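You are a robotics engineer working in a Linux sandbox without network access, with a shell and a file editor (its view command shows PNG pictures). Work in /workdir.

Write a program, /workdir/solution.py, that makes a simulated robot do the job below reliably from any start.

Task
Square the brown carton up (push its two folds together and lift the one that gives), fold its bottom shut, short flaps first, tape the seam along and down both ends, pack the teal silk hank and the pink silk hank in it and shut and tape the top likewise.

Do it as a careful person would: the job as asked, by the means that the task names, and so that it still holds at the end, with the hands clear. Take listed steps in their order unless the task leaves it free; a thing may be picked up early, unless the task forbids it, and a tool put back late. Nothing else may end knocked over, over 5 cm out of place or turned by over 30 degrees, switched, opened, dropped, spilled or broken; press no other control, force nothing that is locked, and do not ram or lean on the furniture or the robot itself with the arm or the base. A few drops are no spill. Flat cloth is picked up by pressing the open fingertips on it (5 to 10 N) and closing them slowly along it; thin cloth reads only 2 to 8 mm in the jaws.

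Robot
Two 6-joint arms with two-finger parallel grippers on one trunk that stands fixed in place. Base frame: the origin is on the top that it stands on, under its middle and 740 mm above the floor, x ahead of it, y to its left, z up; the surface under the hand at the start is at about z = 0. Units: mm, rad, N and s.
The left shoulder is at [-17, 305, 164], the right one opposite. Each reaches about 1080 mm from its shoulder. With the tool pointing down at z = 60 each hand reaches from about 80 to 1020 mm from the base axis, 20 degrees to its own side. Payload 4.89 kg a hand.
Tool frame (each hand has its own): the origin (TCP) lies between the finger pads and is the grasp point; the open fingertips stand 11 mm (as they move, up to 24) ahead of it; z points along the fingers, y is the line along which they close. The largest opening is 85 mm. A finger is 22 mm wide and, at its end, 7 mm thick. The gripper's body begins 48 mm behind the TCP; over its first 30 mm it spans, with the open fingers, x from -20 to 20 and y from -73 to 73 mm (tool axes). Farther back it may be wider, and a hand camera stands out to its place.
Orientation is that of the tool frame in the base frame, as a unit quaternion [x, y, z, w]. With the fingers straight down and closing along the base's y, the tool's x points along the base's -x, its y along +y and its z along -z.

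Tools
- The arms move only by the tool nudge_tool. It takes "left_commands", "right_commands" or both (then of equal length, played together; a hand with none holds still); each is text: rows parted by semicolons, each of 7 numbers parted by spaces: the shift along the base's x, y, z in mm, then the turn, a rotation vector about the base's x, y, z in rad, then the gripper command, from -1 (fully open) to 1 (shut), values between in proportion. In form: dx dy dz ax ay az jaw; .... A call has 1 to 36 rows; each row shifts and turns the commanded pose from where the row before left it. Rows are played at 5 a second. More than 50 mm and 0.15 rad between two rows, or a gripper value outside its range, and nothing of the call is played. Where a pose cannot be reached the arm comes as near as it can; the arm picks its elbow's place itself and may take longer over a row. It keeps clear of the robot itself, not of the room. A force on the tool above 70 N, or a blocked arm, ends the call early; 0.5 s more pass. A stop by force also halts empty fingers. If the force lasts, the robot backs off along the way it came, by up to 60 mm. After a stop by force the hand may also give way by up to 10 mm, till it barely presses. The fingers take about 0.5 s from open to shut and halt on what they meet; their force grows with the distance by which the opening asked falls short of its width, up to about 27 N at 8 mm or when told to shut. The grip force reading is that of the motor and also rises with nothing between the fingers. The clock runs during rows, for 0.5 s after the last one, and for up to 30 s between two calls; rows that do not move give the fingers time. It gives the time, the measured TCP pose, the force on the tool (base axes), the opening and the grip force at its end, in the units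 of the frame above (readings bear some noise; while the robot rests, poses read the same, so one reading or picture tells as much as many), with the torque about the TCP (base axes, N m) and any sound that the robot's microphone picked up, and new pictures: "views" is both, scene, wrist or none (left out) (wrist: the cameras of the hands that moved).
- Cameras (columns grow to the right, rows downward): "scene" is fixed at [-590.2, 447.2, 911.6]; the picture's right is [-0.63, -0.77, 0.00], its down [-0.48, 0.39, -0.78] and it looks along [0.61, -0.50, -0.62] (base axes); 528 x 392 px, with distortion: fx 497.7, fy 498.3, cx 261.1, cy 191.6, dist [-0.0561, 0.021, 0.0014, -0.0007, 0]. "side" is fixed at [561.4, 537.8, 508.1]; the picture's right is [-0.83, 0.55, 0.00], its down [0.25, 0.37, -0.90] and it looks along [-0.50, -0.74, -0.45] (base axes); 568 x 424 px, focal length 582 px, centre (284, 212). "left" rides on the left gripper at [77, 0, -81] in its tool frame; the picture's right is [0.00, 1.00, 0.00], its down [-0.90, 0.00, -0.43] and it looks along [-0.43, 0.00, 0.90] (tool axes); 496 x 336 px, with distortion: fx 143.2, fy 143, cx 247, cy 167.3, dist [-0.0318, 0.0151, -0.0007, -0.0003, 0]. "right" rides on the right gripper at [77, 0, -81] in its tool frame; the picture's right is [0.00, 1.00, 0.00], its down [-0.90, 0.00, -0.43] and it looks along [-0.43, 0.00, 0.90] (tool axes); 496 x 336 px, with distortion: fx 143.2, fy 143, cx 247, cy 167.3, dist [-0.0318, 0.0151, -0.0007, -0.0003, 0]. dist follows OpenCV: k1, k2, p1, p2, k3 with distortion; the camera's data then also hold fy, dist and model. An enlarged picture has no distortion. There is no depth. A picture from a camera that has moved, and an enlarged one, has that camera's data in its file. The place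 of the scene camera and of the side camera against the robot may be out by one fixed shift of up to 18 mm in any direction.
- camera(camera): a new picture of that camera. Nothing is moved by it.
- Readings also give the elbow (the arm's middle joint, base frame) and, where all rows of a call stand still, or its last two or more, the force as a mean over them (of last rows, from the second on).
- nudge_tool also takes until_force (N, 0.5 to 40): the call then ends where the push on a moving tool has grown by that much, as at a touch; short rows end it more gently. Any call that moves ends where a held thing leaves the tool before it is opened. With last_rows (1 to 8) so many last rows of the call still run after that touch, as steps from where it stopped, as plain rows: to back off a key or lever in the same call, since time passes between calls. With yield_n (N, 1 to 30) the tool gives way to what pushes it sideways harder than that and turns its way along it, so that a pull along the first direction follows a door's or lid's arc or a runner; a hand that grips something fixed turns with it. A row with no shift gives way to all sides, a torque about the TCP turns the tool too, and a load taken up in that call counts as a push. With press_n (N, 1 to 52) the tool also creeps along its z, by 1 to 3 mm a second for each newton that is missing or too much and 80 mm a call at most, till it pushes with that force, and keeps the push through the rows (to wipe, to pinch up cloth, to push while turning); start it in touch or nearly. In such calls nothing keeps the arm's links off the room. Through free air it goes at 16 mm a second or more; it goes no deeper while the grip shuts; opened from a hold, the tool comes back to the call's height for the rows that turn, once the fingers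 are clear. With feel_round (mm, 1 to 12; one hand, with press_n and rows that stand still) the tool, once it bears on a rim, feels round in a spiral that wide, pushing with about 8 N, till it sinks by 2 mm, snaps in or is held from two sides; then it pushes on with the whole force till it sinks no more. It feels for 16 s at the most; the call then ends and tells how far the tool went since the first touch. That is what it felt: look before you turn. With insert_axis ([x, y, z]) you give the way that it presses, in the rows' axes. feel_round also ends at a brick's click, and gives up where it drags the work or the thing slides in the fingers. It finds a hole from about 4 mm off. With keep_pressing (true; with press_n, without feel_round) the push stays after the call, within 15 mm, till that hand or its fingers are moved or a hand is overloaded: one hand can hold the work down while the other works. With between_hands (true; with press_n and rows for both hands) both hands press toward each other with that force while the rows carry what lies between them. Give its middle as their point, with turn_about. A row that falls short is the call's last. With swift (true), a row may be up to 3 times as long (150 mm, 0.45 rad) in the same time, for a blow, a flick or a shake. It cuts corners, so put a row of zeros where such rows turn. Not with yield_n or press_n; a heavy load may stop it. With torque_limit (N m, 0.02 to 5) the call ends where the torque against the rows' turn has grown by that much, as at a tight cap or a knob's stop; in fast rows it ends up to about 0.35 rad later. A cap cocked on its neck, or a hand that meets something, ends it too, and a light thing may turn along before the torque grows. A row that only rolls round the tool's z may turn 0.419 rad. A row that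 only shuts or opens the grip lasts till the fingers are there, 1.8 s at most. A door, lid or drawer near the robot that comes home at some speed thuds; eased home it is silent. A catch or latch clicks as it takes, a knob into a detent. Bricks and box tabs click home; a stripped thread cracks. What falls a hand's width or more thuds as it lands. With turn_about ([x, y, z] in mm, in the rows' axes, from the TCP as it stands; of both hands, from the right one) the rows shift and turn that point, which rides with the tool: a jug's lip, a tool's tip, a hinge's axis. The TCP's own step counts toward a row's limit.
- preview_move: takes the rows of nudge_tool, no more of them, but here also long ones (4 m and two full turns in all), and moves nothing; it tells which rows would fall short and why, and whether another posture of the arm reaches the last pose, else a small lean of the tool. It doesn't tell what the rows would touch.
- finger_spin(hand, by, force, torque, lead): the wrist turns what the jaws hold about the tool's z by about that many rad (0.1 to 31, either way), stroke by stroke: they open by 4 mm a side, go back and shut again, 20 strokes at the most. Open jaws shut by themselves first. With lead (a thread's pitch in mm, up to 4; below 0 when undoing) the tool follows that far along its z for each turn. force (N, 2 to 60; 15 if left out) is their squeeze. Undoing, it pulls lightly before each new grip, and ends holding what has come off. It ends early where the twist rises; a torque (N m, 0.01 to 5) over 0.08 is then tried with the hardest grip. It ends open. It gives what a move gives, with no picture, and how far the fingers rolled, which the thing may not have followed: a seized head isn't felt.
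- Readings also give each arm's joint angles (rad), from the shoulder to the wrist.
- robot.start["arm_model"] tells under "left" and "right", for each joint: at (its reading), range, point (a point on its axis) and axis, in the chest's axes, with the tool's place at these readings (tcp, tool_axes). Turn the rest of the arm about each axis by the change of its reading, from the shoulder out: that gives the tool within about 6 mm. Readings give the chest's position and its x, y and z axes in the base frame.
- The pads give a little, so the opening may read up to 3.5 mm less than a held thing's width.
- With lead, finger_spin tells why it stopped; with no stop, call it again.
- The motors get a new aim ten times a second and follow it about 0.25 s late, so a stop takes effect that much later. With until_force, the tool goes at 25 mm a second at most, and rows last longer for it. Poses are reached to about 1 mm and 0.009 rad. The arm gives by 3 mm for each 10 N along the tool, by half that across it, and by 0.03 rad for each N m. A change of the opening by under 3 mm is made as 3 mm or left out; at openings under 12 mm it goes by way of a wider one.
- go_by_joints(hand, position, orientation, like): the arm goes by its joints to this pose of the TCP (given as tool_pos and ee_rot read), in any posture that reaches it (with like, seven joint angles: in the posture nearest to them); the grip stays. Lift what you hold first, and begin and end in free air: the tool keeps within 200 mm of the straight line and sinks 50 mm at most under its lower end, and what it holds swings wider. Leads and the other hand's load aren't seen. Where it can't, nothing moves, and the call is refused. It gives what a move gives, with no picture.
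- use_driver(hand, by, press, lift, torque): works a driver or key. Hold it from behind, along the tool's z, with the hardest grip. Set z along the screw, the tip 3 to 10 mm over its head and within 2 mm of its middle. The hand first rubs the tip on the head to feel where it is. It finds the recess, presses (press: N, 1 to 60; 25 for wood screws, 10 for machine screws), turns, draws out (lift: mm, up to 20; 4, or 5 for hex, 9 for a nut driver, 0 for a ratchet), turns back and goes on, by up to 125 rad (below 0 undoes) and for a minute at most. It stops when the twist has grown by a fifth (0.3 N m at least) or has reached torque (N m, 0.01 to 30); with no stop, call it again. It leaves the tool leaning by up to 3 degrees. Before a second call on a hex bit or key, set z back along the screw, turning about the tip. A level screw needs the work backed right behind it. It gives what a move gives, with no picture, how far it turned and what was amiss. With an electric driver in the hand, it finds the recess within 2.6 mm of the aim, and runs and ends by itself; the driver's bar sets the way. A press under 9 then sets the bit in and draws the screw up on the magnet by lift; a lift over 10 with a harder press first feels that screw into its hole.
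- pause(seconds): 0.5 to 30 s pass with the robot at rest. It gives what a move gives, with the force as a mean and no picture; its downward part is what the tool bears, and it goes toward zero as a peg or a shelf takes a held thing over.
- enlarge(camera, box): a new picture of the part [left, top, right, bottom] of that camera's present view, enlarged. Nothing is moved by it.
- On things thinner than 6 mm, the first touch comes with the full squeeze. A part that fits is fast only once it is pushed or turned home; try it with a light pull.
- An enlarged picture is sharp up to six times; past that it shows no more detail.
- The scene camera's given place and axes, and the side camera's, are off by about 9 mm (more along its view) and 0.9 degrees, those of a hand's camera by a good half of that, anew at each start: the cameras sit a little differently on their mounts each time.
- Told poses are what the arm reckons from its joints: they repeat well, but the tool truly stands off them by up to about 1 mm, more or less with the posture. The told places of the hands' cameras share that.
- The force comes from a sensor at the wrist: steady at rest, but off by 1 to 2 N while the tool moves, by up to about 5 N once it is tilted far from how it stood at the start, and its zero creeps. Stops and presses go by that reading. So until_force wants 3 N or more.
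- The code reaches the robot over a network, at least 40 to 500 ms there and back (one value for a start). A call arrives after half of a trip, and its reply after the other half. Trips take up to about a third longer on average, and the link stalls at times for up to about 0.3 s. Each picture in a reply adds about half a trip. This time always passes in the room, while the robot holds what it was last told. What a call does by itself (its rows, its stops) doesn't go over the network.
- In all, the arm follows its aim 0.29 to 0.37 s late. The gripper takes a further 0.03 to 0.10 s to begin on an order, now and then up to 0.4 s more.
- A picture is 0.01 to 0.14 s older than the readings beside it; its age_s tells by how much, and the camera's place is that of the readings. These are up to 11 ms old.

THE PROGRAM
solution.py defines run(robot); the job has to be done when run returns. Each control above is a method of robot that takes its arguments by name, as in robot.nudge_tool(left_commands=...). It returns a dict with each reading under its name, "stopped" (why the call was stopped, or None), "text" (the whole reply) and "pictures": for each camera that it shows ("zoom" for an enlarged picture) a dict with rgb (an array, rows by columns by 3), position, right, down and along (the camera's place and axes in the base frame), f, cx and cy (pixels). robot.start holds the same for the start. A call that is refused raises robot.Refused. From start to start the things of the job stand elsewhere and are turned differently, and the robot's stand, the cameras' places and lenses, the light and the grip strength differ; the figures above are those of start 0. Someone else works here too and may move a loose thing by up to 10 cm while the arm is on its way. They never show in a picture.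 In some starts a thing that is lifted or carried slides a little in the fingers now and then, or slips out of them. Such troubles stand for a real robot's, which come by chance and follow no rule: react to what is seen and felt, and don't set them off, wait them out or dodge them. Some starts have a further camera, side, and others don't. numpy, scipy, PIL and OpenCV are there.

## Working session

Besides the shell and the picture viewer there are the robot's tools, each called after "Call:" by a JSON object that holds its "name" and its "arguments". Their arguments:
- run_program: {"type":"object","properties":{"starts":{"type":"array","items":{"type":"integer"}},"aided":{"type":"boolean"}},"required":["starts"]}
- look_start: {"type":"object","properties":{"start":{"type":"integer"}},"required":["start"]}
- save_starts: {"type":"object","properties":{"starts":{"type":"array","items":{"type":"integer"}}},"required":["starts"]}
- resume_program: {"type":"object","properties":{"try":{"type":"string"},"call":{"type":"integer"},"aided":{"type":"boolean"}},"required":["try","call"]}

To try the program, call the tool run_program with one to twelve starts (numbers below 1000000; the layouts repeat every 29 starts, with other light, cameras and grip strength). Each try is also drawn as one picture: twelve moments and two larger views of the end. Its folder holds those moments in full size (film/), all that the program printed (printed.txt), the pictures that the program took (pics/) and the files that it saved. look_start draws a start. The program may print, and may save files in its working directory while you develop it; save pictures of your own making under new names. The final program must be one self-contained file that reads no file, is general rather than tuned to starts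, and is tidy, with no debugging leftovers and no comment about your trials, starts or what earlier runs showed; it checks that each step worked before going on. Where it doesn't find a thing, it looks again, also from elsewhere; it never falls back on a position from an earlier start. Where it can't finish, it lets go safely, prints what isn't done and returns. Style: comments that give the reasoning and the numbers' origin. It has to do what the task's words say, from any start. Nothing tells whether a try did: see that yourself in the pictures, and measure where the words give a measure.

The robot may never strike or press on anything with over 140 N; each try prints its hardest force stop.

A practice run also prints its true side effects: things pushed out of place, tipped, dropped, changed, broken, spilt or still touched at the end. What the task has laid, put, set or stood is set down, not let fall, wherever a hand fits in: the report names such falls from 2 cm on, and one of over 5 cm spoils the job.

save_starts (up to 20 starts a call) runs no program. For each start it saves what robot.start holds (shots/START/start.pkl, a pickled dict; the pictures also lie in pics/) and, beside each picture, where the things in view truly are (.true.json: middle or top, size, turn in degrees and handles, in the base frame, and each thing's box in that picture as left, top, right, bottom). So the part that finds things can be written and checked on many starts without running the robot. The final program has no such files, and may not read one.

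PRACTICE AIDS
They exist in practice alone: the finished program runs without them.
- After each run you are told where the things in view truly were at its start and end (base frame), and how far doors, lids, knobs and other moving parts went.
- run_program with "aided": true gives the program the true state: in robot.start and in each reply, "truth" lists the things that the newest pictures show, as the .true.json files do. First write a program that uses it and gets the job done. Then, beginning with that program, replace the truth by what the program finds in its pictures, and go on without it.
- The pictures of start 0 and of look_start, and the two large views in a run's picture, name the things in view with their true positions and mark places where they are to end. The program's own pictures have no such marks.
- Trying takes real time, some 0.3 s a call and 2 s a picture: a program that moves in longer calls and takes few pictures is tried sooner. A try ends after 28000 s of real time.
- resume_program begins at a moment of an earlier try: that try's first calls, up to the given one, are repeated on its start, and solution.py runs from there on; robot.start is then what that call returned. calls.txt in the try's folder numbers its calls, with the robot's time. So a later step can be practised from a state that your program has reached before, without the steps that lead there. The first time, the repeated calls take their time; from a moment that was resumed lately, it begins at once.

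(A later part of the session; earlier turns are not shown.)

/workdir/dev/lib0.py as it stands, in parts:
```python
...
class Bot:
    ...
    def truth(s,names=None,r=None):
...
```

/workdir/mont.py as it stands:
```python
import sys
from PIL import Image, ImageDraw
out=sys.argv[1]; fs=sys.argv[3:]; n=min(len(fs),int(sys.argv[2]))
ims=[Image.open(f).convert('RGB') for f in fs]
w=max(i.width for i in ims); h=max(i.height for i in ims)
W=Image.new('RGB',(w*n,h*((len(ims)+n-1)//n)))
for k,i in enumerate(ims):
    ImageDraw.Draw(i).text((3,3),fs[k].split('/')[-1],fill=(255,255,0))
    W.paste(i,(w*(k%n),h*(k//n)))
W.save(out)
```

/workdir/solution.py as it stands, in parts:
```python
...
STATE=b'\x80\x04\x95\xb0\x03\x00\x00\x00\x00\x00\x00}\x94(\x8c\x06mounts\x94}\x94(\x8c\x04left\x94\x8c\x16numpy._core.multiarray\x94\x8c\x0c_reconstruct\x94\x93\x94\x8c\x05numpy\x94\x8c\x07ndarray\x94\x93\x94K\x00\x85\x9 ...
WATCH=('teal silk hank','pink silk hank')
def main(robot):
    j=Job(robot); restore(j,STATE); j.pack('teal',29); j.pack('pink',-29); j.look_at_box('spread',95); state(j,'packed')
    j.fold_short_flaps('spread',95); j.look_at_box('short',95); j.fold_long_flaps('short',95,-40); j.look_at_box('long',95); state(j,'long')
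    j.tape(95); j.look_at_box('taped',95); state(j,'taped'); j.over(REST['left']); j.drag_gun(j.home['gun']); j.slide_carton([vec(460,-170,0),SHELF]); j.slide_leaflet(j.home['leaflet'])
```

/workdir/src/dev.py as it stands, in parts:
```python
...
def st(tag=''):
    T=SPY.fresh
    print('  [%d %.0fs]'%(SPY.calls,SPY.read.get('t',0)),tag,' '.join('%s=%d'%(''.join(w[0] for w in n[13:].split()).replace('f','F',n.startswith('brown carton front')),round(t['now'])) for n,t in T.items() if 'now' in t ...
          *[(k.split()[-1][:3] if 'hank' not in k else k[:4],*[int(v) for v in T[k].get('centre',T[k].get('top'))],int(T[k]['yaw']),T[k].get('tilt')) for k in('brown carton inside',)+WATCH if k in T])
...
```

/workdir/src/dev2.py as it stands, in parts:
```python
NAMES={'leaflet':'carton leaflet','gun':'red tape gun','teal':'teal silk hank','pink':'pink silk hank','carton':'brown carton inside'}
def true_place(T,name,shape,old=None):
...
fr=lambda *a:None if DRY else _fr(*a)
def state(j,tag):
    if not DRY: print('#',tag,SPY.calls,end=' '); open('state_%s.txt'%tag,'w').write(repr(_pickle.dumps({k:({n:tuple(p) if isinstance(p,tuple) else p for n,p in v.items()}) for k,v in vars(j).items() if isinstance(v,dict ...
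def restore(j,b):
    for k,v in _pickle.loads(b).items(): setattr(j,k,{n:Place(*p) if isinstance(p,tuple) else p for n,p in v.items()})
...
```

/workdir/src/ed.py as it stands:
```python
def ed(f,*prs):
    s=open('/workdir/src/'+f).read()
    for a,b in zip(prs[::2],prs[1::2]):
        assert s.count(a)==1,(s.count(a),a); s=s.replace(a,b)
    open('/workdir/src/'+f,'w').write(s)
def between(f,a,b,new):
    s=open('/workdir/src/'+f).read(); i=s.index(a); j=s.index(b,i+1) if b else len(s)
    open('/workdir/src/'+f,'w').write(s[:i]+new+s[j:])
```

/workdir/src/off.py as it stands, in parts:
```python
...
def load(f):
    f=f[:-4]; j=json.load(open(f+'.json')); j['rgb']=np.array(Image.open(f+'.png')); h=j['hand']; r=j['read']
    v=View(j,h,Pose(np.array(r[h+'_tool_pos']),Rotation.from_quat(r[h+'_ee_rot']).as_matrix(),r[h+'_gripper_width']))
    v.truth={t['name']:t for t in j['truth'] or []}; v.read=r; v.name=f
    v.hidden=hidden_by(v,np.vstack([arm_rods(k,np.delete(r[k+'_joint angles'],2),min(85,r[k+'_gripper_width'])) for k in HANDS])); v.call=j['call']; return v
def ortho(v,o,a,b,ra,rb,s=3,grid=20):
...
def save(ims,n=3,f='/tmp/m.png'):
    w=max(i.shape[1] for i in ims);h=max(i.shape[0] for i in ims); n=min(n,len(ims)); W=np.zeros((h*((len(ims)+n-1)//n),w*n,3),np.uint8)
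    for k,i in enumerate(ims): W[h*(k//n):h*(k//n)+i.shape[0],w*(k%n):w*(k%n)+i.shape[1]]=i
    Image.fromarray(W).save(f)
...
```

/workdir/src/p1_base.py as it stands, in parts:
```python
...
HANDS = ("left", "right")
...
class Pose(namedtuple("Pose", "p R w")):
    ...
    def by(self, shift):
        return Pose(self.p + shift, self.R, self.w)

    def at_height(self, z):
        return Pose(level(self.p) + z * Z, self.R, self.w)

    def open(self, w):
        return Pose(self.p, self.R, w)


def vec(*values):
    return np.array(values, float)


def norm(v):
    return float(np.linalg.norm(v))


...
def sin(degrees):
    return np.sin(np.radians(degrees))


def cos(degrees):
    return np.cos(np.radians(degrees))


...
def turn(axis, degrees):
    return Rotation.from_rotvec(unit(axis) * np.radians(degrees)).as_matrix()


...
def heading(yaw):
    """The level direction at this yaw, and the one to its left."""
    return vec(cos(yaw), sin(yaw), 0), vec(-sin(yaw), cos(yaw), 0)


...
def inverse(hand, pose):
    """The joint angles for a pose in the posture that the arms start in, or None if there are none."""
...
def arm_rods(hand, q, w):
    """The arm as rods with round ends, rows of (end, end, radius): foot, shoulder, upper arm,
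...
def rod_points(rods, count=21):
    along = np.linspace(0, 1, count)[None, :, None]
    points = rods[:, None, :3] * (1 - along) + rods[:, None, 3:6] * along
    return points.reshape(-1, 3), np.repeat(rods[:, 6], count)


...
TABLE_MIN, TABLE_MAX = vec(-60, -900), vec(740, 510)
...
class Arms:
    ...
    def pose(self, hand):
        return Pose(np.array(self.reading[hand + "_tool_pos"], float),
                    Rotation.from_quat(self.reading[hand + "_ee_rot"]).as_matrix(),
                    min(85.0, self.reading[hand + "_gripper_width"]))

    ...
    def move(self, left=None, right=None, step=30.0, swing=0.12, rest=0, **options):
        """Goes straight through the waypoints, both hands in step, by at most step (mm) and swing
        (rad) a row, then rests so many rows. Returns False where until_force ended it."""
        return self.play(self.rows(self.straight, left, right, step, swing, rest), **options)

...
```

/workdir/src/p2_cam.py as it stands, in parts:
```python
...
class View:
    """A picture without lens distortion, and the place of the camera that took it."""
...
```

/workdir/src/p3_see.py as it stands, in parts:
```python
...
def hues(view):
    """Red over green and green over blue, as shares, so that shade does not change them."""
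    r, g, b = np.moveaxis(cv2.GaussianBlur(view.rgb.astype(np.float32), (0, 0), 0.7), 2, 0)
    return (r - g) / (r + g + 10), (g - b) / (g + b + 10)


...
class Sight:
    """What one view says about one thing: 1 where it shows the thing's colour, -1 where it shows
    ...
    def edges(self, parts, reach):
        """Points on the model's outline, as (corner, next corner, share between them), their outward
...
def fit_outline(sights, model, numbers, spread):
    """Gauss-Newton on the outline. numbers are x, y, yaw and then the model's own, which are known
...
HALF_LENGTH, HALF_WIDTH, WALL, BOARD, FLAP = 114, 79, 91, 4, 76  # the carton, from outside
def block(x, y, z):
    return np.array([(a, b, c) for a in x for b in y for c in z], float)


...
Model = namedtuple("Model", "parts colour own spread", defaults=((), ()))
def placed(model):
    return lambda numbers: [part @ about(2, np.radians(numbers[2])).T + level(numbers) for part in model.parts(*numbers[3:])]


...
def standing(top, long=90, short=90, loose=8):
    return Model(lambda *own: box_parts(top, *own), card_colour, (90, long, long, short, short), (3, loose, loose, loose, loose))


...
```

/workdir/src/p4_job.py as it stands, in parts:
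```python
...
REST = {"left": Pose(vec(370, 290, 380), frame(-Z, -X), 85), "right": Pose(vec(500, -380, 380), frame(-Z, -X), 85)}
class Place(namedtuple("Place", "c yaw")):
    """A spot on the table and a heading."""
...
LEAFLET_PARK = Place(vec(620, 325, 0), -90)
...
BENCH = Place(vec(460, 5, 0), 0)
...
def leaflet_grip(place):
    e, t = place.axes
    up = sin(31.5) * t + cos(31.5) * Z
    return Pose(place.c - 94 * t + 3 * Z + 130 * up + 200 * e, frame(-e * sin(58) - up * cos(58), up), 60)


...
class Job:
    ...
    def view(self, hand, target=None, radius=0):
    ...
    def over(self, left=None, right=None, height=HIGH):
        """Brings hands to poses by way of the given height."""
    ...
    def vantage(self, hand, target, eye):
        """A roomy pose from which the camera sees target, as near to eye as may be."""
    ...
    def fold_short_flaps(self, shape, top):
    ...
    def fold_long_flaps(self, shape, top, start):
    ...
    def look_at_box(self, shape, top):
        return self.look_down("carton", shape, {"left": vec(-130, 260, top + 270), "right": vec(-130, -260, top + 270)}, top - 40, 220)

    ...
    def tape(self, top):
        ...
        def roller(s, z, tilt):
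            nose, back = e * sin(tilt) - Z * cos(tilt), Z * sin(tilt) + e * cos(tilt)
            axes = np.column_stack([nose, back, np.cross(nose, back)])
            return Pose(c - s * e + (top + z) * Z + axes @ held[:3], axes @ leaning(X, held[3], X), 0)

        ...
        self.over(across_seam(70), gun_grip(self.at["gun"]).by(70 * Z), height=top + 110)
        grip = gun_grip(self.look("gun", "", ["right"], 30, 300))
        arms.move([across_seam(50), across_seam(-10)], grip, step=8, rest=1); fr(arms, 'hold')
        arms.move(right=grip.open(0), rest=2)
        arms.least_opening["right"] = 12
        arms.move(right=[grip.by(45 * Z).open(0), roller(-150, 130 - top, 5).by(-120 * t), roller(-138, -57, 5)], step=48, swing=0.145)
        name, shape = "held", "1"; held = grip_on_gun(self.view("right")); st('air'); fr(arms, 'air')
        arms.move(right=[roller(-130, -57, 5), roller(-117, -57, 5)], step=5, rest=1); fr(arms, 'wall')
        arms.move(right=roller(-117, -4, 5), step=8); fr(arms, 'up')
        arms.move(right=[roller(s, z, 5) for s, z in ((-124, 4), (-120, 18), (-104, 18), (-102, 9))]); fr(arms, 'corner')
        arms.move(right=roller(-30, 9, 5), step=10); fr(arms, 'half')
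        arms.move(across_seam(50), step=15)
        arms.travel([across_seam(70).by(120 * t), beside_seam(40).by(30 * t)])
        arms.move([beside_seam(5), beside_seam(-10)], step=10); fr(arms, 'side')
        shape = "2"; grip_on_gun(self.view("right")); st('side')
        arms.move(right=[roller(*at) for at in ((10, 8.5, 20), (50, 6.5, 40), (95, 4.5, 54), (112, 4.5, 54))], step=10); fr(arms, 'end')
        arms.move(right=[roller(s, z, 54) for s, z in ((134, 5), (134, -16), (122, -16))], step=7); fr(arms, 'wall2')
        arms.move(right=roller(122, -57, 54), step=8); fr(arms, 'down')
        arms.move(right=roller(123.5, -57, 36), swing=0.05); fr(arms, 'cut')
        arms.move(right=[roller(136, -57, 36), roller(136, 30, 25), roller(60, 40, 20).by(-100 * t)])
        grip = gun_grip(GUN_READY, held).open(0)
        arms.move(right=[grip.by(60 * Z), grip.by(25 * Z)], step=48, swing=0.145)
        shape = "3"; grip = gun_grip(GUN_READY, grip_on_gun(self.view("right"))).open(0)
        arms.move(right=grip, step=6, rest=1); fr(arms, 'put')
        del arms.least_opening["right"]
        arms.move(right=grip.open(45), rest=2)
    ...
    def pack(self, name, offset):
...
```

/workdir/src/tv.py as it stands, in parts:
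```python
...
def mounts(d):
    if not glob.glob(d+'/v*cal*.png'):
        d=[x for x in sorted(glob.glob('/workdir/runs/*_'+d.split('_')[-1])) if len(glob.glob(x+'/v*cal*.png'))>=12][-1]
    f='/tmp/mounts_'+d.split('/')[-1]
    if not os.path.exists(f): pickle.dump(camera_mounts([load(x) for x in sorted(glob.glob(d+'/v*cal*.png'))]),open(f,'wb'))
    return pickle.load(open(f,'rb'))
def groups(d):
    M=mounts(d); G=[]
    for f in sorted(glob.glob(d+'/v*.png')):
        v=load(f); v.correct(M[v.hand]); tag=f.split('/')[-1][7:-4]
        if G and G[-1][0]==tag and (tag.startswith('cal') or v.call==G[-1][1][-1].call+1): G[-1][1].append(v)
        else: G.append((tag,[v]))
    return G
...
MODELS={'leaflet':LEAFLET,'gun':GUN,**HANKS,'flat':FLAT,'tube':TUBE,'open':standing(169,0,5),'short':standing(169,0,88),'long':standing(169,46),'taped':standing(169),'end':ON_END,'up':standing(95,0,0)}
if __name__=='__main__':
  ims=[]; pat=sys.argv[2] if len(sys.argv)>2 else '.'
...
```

```bash
cd /workdir/src; ls ../runs/058_start4/v*.png | sed 's#.*/##' | tr '\n' ' '; ls ../runs/058_start4/film; cat > /tmp/r3.py <<'E'
exec(open('/workdir/src/tv.py').read().split("if __name__")[0])
ims=[]
for d,top in(('056_start4',169),('058_start4',95)):
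    for tag,G in groups('/workdir/runs/'+d):
        for v in G:
            if 'brown carton inside' not in v.truth or tag.endswith('end'): continue
            p=true_place(v.truth,'carton','x',BENCH); e,t=p.axes; o=(v.eye-p.c)@e
            if abs(o)>170 and norm(v.eye-p.c)<560:
                im=ortho(v,p.c+np.sign(o)*114*e,t,Z,(-85,85),(-5,175),1.5); cv2.putText(im,v.name[-40:].split('/')[-1][:16]+' %d'%o,(3,30),0,.45,(255,255,255)); ims.append(im)
print(len(ims)); save(ims,6)
E
python3 /tmp/r3.py
```

```text
v001_l_teal-.png v002_l_teal-in.png v003_l_pink-.png v004_l_pink-in.png v005_l_carton-spread.png v006_r_carton-spread.png v007_l_carton-short.png v008_r_carton-short.png v009_l_carton-long.png v010_r_carton-long.png v011_r_gun-.png v012_r_held-1.png v013_r_held-2.png v014_r_held-3.png v015_r_gun-.png v016_l_carton-taped.png v017_r_carton-taped.png v018_r_gun-.png v019_r_gun-.png v020_l_leaflet-.png v021_r_leaflet-.png v022_l_leaflet-.png v023_r_leaflet-.png 00_345s.png
01_364s.png
02_385s.png
03_406s.png
04_429s.png
05_452s.png
06_452s.png
07_477s.png
08_508s.png
09_540s.png
10_569s.png
11_569s.png
4
```

View /tmp/m.png

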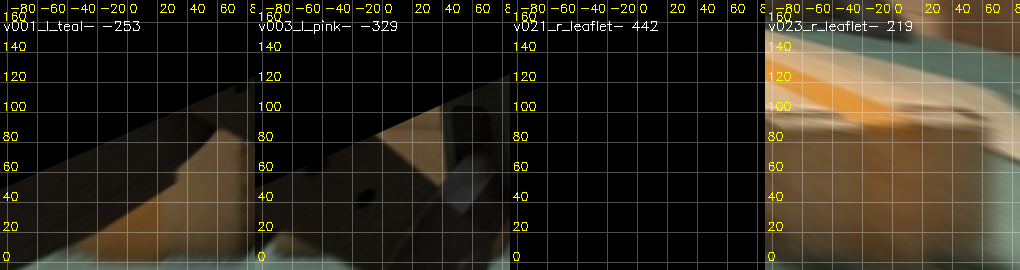

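```bash
cd /workdir/src && cat >> p4_job.py <<'E'

    def inspect(self, top):
        c, (e, t) = self.at["carton"].c, self.at["carton"].axes
        walls = {"left": c - HALF_LENGTH * e + (top - 35) * Z, "right": c + HALF_LENGTH * e + (top - 35) * Z}
        eyes = {"left": vec(-140, 50, 230), "right": vec(125, -60, 230)}
        self.over(**{hand: self.vantage(hand, walls[hand], walls[hand] + eyes[hand]) for hand in HANDS})
        name, shape = "ends", top
        views = [self.view(hand, walls[hand], 130) for hand in HANDS]; st('ends'); print([v.eye - walls[v.hand] for v in views])
E
cat > e.py <<'E'
def main(robot):
    j=Job(robot); restore(j,STATE); j.inspect(130); j.over(right=REST['right']); j.pack('teal',29); j.pack('pink',-29); j.look_at_box('spread',95); state(j,'packed')
    j.fold_short_flaps('spread',95); j.look_at_box('short',95); j.fold_long_flaps('short',95,-40); j.look_at_box('long',95); state(j,'long')
    j.tape(95); j.inspect(95)
E
./mk 056 spread; ./dr 4 056 | grep -v bbf
cat > ends.py <<'E'
exec(open('/workdir/src/tv.py').read().split("if __name__")[0])
ims=[]
for d in sorted(x for p in sys.argv[1].split(',') for x in glob.glob('/workdir/runs/'+p+'*')):
    for tag,G in groups(d):
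        for v in G:
            if not tag.startswith('ends'): continue
            p=true_place(G[0].truth|G[1].truth,'carton','x',BENCH); e,t=p.axes; o=(v.eye-p.c)@e
            ims.append(ortho(v,p.c+np.sign(o)*114*e,t,Z,(-70,70),(-5,105) if '169' not in tag else (70,180),2.6,10))
save(ims,4)
E
```

```text
[array([133.3, 211.7, 284. ]), array([-104.9, -365.3,  246.6])]
   choice (35, (-1, 10, 0))
   choice (35, 1)
   choice (35, (-1, 10, 0))
   choice (35, 1)
[array([133.3, 211.7, 319. ]), array([-104.9, -365.3,  281.6])]
dry done
```

Call:
{"name": "resume_program", "arguments": {"try": "056_start4", "call": 186, "aided": true}}

```text
start 4: the program ran to its end; ended at 508 s after 85 calls; force stops 0; side effects: none; picture: runs/059_start4/film.png
truly, at the start (base frame, mm): brown carton middle [168.0, -131.0, 2.0], turned -111.0 degrees; teal silk hank middle [232.0, 165.0, 27.0], turned -63.0 degrees; brown carton inside top [131.0, -117.0, 79.0], turned -111.0 degrees; pink silk hank middle [156.0, 126.0, 27.0], turned -63.0 degrees; carton leaflet middle [503.0, -190.0, 133.0], turned -106.0 degrees; blue towel middle [290.0, 366.0, 26.0], its own corners [[234.0, 280.0, 9.0], [267.0, 335.0, 1.0], [325.0, 450.0, 1.0], [230.0, 330.0, 14.0]], 16% lying open; brown carton back top flap middle [192.0, -301.0, 11.0], turned to 0.0 degrees (shut 90.0, open 0.0); brown carton front top flap middle [246.0, -161.0, 2.0], turned to 0.0 degrees (shut 90.0, open 0.0); brown carton left top flap middle [255.0, -127.0, 8.0], turned to 0.0 degrees (shut 90.0, open 0.0)
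truly, at the end (base frame, mm): brown carton middle [470.0, -65.0, 47.0], turned -180.0 degrees; teal silk hank middle [498.0, 14.0, 27.0], turned -88.0 degrees; brown carton inside top [470.0, 12.0, 8.0], turned -180.0 degrees; pink silk hank middle [438.0, 12.0, 28.0], turned -89.0 degrees; brown carton left top flap middle [541.0, 12.0, 89.0], turned to 90.0 degrees (shut 90.0, open 0.0); brown carton front top flap middle [470.0, -27.0, 93.0], turned to 90.3 degrees (shut 90.0, open 0.0); brown carton back top flap middle [466.0, 51.0, 93.0], turned to 90.3 degrees (shut 90.0, open 0.0); brown carton right top flap middle [394.0, 12.0, 89.0], turned to 90.0 degrees (shut 90.0, open 0.0); brown carton left wall middle [580.0, 13.0, 47.0], turned to 88.6 degrees (shut 90.0, open 0.0); brown carton right wall middle [356.0, 11.0, 47.0], turned to 88.6 degrees (shut 90.0, open 0.0); brown carton back wall middle [466.0, 89.0, 47.0], turned to 91.4 degrees (shut 90.0, open 0.0); brown carton left bottom flap middle [541.0, 12.0, 5.0], turned to 89.7 degrees (shut 90.0, open 0.0); brown carton right bottom flap middle [394.0, 12.0, 5.0], turned to 89.7 degrees (shut 90.0, open 0.0); brown carton front bottom flap middle [470.0, -27.0, 2.0], turned to 90.0 degrees (shut 90.0, open 0.0); brown carton back bottom flap middle [466.0, 51.0, 2.0], turned to 90.0 degrees (shut 90.0, open 0.0); order board middle [194.0, 145.0, 3.0], turned -153.0 degrees
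truly, parts that move: brown carton back top flap turns from 90 (shut) to 0 (open) degrees: 0 at the start, -31.9 to 90.3 on the way, 90.3 at the end; brown carton front top flap turns from 90 (shut) to 0 (open) degrees: 0 at the start, -34.1 to 90.3 on the way, 90.3 at the end; brown carton left top flap turns from 90 (shut) to 0 (open) degrees: 0 at the start, 0 to 159.7 on the way, 90 at the end; brown carton right top flap turns from 90 (shut) to 0 (open) degrees: 0 at the start, 0 to 160.2 on the way, 90 at the end; brown carton back wall turns from 90 (shut) to 0 (open) degrees: 91.4 at the start, 91.4 to 91.4 on the way, 91.4 at the end; brown carton right wall turns from 90 (shut) to 0 (open) degrees: 88.6 at the start, 88.6 to 88.6 on the way, 88.6 at the end; brown carton back bottom flap turns from 90 (shut) to 0 (open) degrees: 90.1 at the start, 90 to 90.1 on the way, 90 at the end; brown carton right bottom flap turns from 90 (shut) to 0 (open) degrees: 89.9 at the start, 89.7 to 89.9 on the way, 89.7 at the end
```

```bash
cd /workdir; W=190 src/show | grep -E 'heard|array|EXC|^#'; cd src; python3 ends.py 059
```

```text
[array([-139.4,   54.5,  229.5]), array([ 56.6, -63. , 253.8])]
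# packed 35     short l e[0.2 0.3 1. ] F[ 2.4 -1.5  2.2] w29.6 r e[ 0.5 -0.5  1.2] F[-2.5  1.3  2.9] w30.0
# long 54   [57 450s] gun  [ 521.2 -450.4] -70 btf=46 Ftf=46 rtf=88 ltf=88 rbf=90 bbf=90 Fbf=90 lw=89 lbf=90 ('ins', 469, 11, 8, -180, None)
    >>#62 ['heard: rip']
    >>#63 ['heard: rip, snap, rip']
    >>#64 ['heard: rip']
    >>#65 ['heard: rip, rip']
    >>#70 ['heard: rip, rip, rip, rip']
    >>#71 ['heard: rip']
    >>#72 ['heard: rip, snap, rip']
    >>#73 ['heard: snap']
[array([-140.1,   54.6,  228.5]), array([ 54.7, -65.8, 252.7])]
```

View /tmp/m.png

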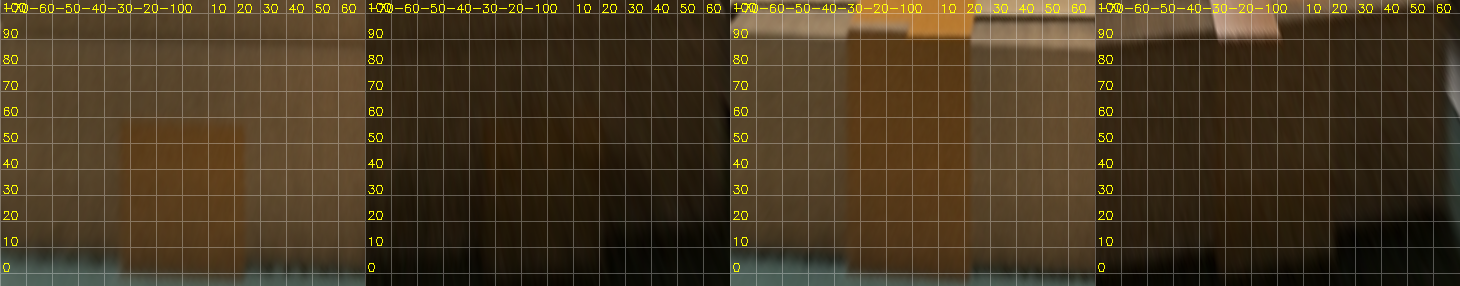

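```bash
cd /workdir/src && cp p4_job.py /tmp/p4.bak && python3 - <<'E'
from ed import *
ed('p4_job.py','''        arms.move(right=roller(-117, -4, 5), step=8); fr(arms, 'up')''','''        for z in range(-55,-20,2): arms.heard=''; arms.move(right=roller(-117, z, 5)); print('Z',z,arms.heard)
        arms.move(right=roller(-117, -4, 5), step=8); fr(arms, 'up')''',
'''        arms.move(right=roller(122, -57, 54), step=8)''','''        for z in range(-21,-58,-2): arms.heard=''; arms.move(right=roller(122, z, 54)); print('Z',z,arms.heard)
        arms.move(right=roller(122, -57, 54), step=8)''')
E
cat > e.py <<'E'
def main(robot):
    j=Job(robot); restore(j,STATE); j.tape(95)
E
./mk 059 long; cp /tmp/p4.bak p4_job.py
cat > /tmp/r4.py <<'E'
exec(open('/workdir/src/tv.py').read().split("if __name__")[0])
ims=[]
for tag,G in groups('/workdir/runs/059_start4'):
    if tag=='carton-long':
        for v in G:
            p=true_place(G[0].truth,'leaflet',''); e,t=p.axes; up=sin(31.5)*t+cos(31.5)*Z
            ims.append(ortho(v,p.c-96*t,e,up,(-210,210),(0,310),1.8,0))
save(ims,2)
E
python3 /tmp/r4.py; ls /workdir /workdir/dev
```

```text
/workdir:
__pycache__
dev
mont.py
pics
runs
shots
solution.py
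src
start0

/workdir/dev:
dr
dry.py
e.py
e_flip.py
e_gun.py
e_slip.py
e_sq.py
e_sq2.py
e_t.py
kin.py
lay.py
lib0.py
mk
pre.py
show
util.py
vis.py
```

Call:
{"name": "resume_program", "arguments": {"try": "059_start4", "call": 240, "aided": true}}

```text
start 4: the program ran to its end; ended at 538 s after 66 calls; force stops 0; side effects: none; picture: runs/060_start4/film.png
truly, at the start (base frame, mm): brown carton middle [168.0, -131.0, 2.0], turned -111.0 degrees; teal silk hank middle [232.0, 165.0, 27.0], turned -63.0 degrees; brown carton inside top [131.0, -117.0, 79.0], turned -111.0 degrees; pink silk hank middle [156.0, 126.0, 27.0], turned -63.0 degrees; carton leaflet middle [503.0, -190.0, 133.0], turned -106.0 degrees; blue towel middle [290.0, 366.0, 26.0], its own corners [[234.0, 280.0, 9.0], [267.0, 335.0, 1.0], [325.0, 450.0, 1.0], [230.0, 330.0, 14.0]], 16% lying open; brown carton back top flap middle [192.0, -301.0, 11.0], turned to 0.0 degrees (shut 90.0, open 0.0); brown carton front top flap middle [246.0, -161.0, 2.0], turned to 0.0 degrees (shut 90.0, open 0.0); brown carton left top flap middle [255.0, -127.0, 8.0], turned to 0.0 degrees (shut 90.0, open 0.0)
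truly, at the end (base frame, mm): brown carton middle [470.0, -65.0, 47.0], turned -180.0 degrees; teal silk hank middle [499.0, 13.0, 27.0], turned -88.0 degrees; brown carton inside top [470.0, 11.0, 8.0], turned -180.0 degrees; pink silk hank middle [438.0, 11.0, 28.0], turned -88.0 degrees; brown carton back top flap middle [466.0, 50.0, 93.0], turned to 90.3 degrees (shut 90.0, open 0.0); red tape gun middle [499.0, -419.0, 29.0], turned -70.0 degrees; brown carton back wall middle [466.0, 88.0, 47.0], turned to 91.4 degrees (shut 90.0, open 0.0); brown carton right top flap middle [395.0, 12.0, 89.0], turned to 90.0 degrees (shut 90.0, open 0.0); brown carton left top flap middle [542.0, 11.0, 89.0], turned to 90.0 degrees (shut 90.0, open 0.0); brown carton front top flap middle [470.0, -27.0, 93.0], turned to 90.2 degrees (shut 90.0, open 0.0); brown carton back bottom flap middle [466.0, 50.0, 2.0], turned to 90.0 degrees (shut 90.0, open 0.0); brown carton right wall middle [356.0, 11.0, 47.0], turned to 88.6 degrees (shut 90.0, open 0.0); brown carton left wall middle [580.0, 12.0, 47.0], turned to 88.6 degrees (shut 90.0, open 0.0); brown carton right bottom flap middle [395.0, 12.0, 5.0], turned to 89.7 degrees (shut 90.0, open 0.0); brown carton left bottom flap middle [542.0, 11.0, 5.0], turned to 89.7 degrees (shut 90.0, open 0.0); brown carton front bottom flap middle [470.0, -27.0, 2.0], turned to 90.0 degrees (shut 90.0, open 0.0)
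truly, parts that move: brown carton back top flap turns from 90 (shut) to 0 (open) degrees: 0 at the start, -31.9 to 90.3 on the way, 90.3 at the end; brown carton front top flap turns from 90 (shut) to 0 (open) degrees: 0 at the start, -34.1 to 90.3 on the way, 90.2 at the end; brown carton left top flap turns from 90 (shut) to 0 (open) degrees: 0 at the start, 0 to 159.7 on the way, 90 at the end; brown carton right top flap turns from 90 (shut) to 0 (open) degrees: 0 at the start, 0 to 160.2 on the way, 90 at the end; brown carton back wall turns from 90 (shut) to 0 (open) degrees: 91.4 at the start, 91.4 to 91.4 on the way, 91.4 at the end; brown carton right wall turns from 90 (shut) to 0 (open) degrees: 88.6 at the start, 88.6 to 88.6 on the way, 88.6 at the end; brown carton back bottom flap turns from 90 (shut) to 0 (open) degrees: 90.1 at the start, 90 to 90.1 on the way, 90 at the end; brown carton right bottom flap turns from 90 (shut) to 0 (open) degrees: 89.9 at the start, 89.7 to 89.9 on the way, 89.7 at the end
```

```bash
cd /workdir; grep '^Z.*heard' runs/060*/printed.txt | tr '\n' ';'; python3 -c "
from PIL import Image
Image.open('start0/pics/000_scene.png').crop((140,70,290,230)).resize((750,800),Image.LANCZOS).save('/tmp/l.png')"; ls runs/00[3-6]*/*.png runs/00[1-6]*/pics/*zoom* 2>/dev/null | head -30 | tr '\n' ' '
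```

```text
Z -53 heard: rip;Z -45 heard: snap, rip;Z -39 heard: rip;Z -37 heard: rip;Z -43 heard: snap, rip;Z -51 heard: rip;runs/003_start5/film.png runs/003_start5/pics/001_zoom.json runs/003_start5/pics/001_zoom.png runs/003_start5/pics/002_zoom.json runs/003_start5/pics/002_zoom.png runs/003_start5/pics/003_zoom.json runs/003_start5/pics/003_zoom.png runs/003_start5/pics/004_zoom.json runs/003_start5/pics/004_zoom.png runs/003_start5/pics/005_zoom.json runs/003_start5/pics/005_zoom.png runs/003_start5/z0.png runs/003_start5/z1.png runs/003_start5/z2.png runs/003_start5/z3.png runs/003_start5/z4.png runs/004_start17/a0.png runs/004_start17/a1.png runs/004_start17/a2.png runs/004_start17/a3.png runs/004_start17/a4.png runs/004_start17/a5.png runs/004_start17/film.png runs/004_start17/pics/005_zoom.json runs/004_start17/pics/005_zoom.png runs/004_start17/pics/006_zoom.json runs/004_start17/pics/006_zoom.png runs/004_start17/pics/007_zoom.json runs/004_start17/pics/007_zoom.png runs/004_start17/pics/010_zoom.json 
```

View /tmp/m.png

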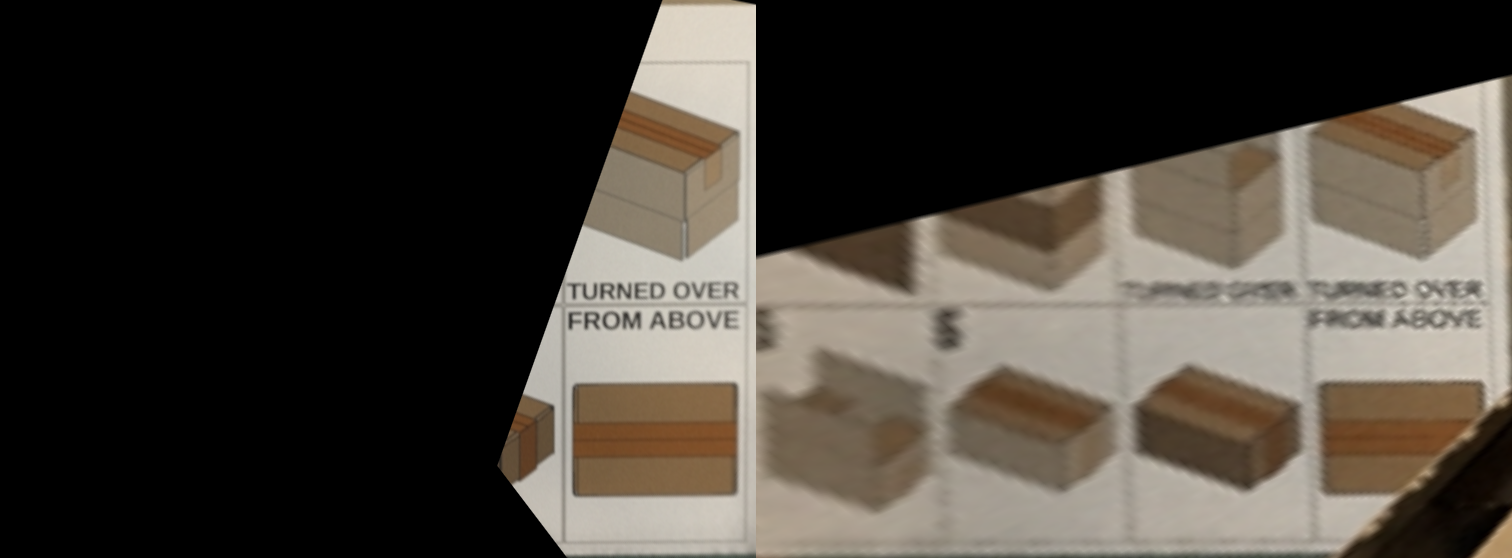

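```bash
cd /workdir/src; cat > /tmp/r4.py <<'E'
exec(open('/workdir/src/tv.py').read().split("if __name__")[0])
for f in sorted(glob.glob('/workdir/runs/058_start4/v02*.png')):
    v=load(f); print(f[-22:],v.truth.get('brown carton inside',{}).get('top'))
for pl in (LEAFLET_PARK,Place(vec(570,-130,0),-90),Place(vec(503,-190,0),-106)):
  for b in(0,70):
    g=leaflet_grip(pl); g=g.by(-b*g.R[:,2]); r=arm_rods('right',inverse('right',g),0); P,rad=rod_points(r); d=np.linalg.norm(np.maximum(abs(P-vec(226,-170,47.5))-vec(114,79,47.5),0),axis=1)-rad
    print(d.min().round(),d.argmin()//21,P[d.argmin()],end=' | ')
R=[]
for s in range(29):
    S=pickle.load(open(f'/workdir/shots/{s}/start.pkl','rb'))
    for h in HANDS:
        v=View(S['pictures'][h],h,None); g=v.at_height(v.pixels,0)[...,:2]; r,y=hues(v); m=((g>TABLE_MIN+8)&(g<TABLE_MAX-8)).all(2)&(r<-0.06)&(r>-.35)&(v.rgb[...,1]>45)
        R.append([np.median(r[m]),np.median(y[m]),np.median(v.rgb[...,1][m]),m.mean()])
print(); print(np.percentile(R,[0,10,50,90,100],axis=0).round(3).tolist())
E
python3 /tmp/r4.py; cd ..; python3 mont.py /tmp/m.png 3 runs/058_start4/film/{09,10,11}*
```

```text
t4/v020_l_leaflet-.png [228.0, -170.0, 8.0]
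t4/v021_r_leaflet-.png [228.0, -170.0, 8.0]
t4/v022_l_leaflet-.png [237.0, -167.0, 8.0]
t4/v023_r_leaflet-.png [237.0, -167.0, 8.0]
62.0 1 [  15.37 -284.99  164.  ] | 51.0 1 [  24.53 -266.03  164.  ] | 13.0 1 [ 128.23 -277.49  164.  ] | 15.0 1 [ 139.01 -283.17  164.  ] | 28.0 1 [ 169.58 -306.17  164.  ] | 36.0 1 [ 180.61 -317.93  164.  ] | 
[[-0.134, 0.044, 66.0, 0.044], [-0.113, 0.06, 87.7, 0.214], [-0.09, 0.093, 112.5, 0.292], [-0.07, 0.116, 134.0, 0.343], [-0.064, 0.137, 160.0, 0.379]]
```

View /tmp/m.png

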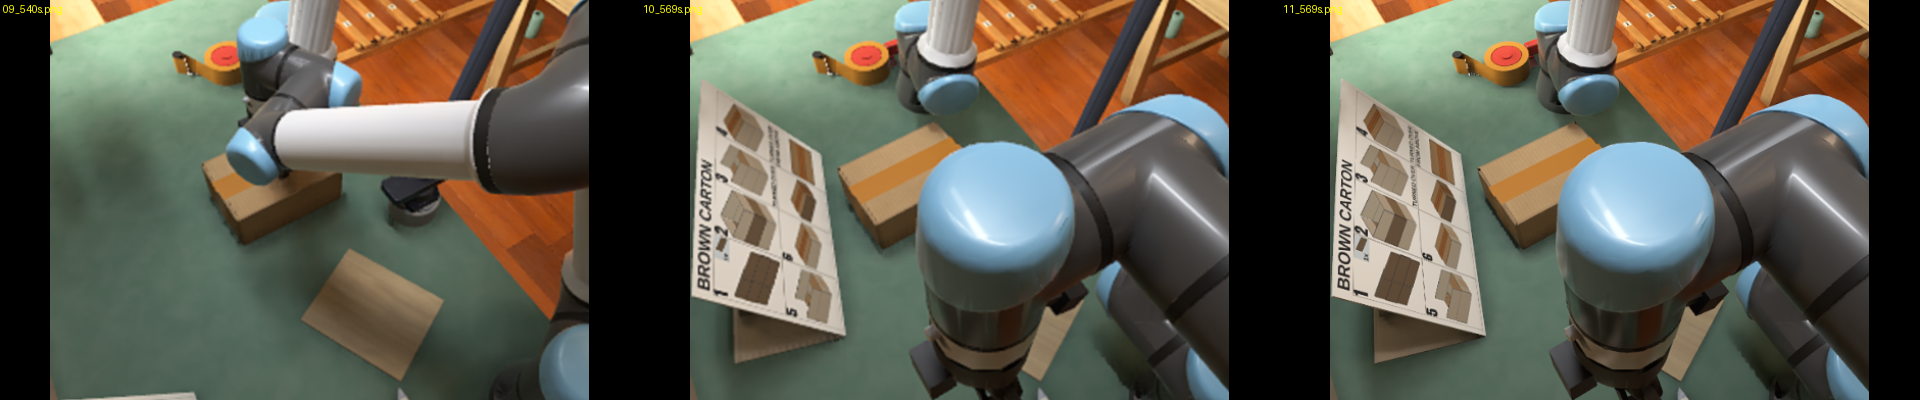

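```bash
cd /workdir/src; cat > /tmp/r5.py <<'E'
exec(open('/workdir/src/tv.py').read().split("if __name__")[0])
MODELS['spread']=standing(95,-33,0)
F=Model(lambda a,b,c,d:[np.vstack([block((a,b),(-c,c),(1,9)),block((40,),(-c,c),(d,))])],card_colour,(-112,262,121.5,13),(0.01,9,9,5))
L=Model(lambda w,h,a:[block((-w,w),(0,3),(0,h))@turn(X,-a).T+vec(0,-96,1)],paper_colour,(210,310,31.5),(9,9,3))
for d in('052_start3','052_start4','054_start4','056_start4','058_start4'):
    for tag,V in groups('/workdir/runs/'+d):
        T={}; [T.update(v.truth) for v in V]
        if tag=='cal-':
            for n,m in(('carton',F),('leaflet',L)):
                tp=true_place(T,n,'flat'); f=fit_outline([Sight(v,m.colour) for v in V],placed(m),np.r_[tp.c[:2],tp.yaw,m.own],m.spread); print(d,n,np.array(tp.axes)[:,:2]@(f.numbers[:2]-tp.c[:2]),f.numbers[3:],round(f.share,2))
        elif (tag.startswith('carton') and V[0].pose.p[2]<262 and d[:3] in('054','056')) or tag.startswith('leaf') and d[:3]!='052':
            name,shape=tag.split('-'); tp=true_place(T,name,shape); m=MODELS[shape or name]; S=[Sight(v,m.colour) for v in V]
            def sh(dv):
                o=np.concatenate([s.edges(placed(m)(np.r_[(tp.c+dv)[:2],tp.yaw,m.own]),7)[3] for s in S]); return np.isfinite(o).sum()/max(len(o),1),len(o)
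            print(V[0].name[-32:].split('/')[-1],int(V[0].pose.p[2]),'%.2f %d'%sh(0),[round(float(max(sh(r*heading(a)[0])[0] for a in range(0,360,45))),2) for r in(15,30,60)])
E
python3 /tmp/r5.py
```

```text
052_start3 carton [2.24 2.52] [-112.    258.42  121.02   13.24] 0.98
052_start3 leaflet [-0.47 -1.99] [213.35 307.33  30.09] 0.89
052_start4 carton [5.23 0.88] [-112.    255.8   120.81   11.74] 0.98
052_start4 leaflet [-1.13 -2.55] [215.01 305.78  30.32] 0.87
054_start4 carton [5.21 0.79] [-112.    255.7   120.85   11.51] 0.98
054_start4 leaflet [-1.04 -2.67] [215.02 305.8   30.34] 0.86
v013_l_leaflet- 379 0.52 97 [0.64, 0.52, 0.55]
v015_l_leaflet- 379 0.71 59 [0.8, 0.76, 0.53]
v017_l_carton-flat 89 0.97 106 [0.82, 0.33, 0.04]
v018_l_carton-flat 259 0.99 131 [0.98, 0.55, 0.5]
v019_l_carton-flat 223 0.99 215 [0.98, 0.55, 0.42]
v021_l_carton-flat 62 0.98 89 [0.8, 0.41, 0.15]
v023_l_carton-tube 142 1.00 117 [0.86, 0.55, 0.38]
v036_l_carton-long 261 0.90 133 [0.88, 0.87, 0.88]
v045_l_carton-taped 167 0.87 102 [0.84, 0.57, 0.48]
v047_l_carton-end 159 0.80 97 [0.89, 0.54, 0.39]
v008_l_carton-taped 167 0.88 102 [0.84, 0.58, 0.47]Traceback (most recent call last):
  File "/tmp/r5.py", line 15, in <module>
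    print(V[0].name[-32:].split('/')[-1],int(V[0].pose.p[2]),'%.2f %d'%sh(0),[round(float(max(sh(r*heading(a)[0])[0] for a in range(0,360,45))),2) for r in(15,30,60)])
                                                                       ~~^^^
  File "/tmp/r5.py", line 14, in sh
    o=np.concatenate([s.edges(placed(m)(np.r_[(tp.c+dv)[:2],tp.yaw,m.own]),7)[3] for s in S]); return np.isfinite(o).sum()/max(len(o),1),len(o)
                                               ^^^^
AttributeError: 'NoneType' object has no attribute 'c'
```

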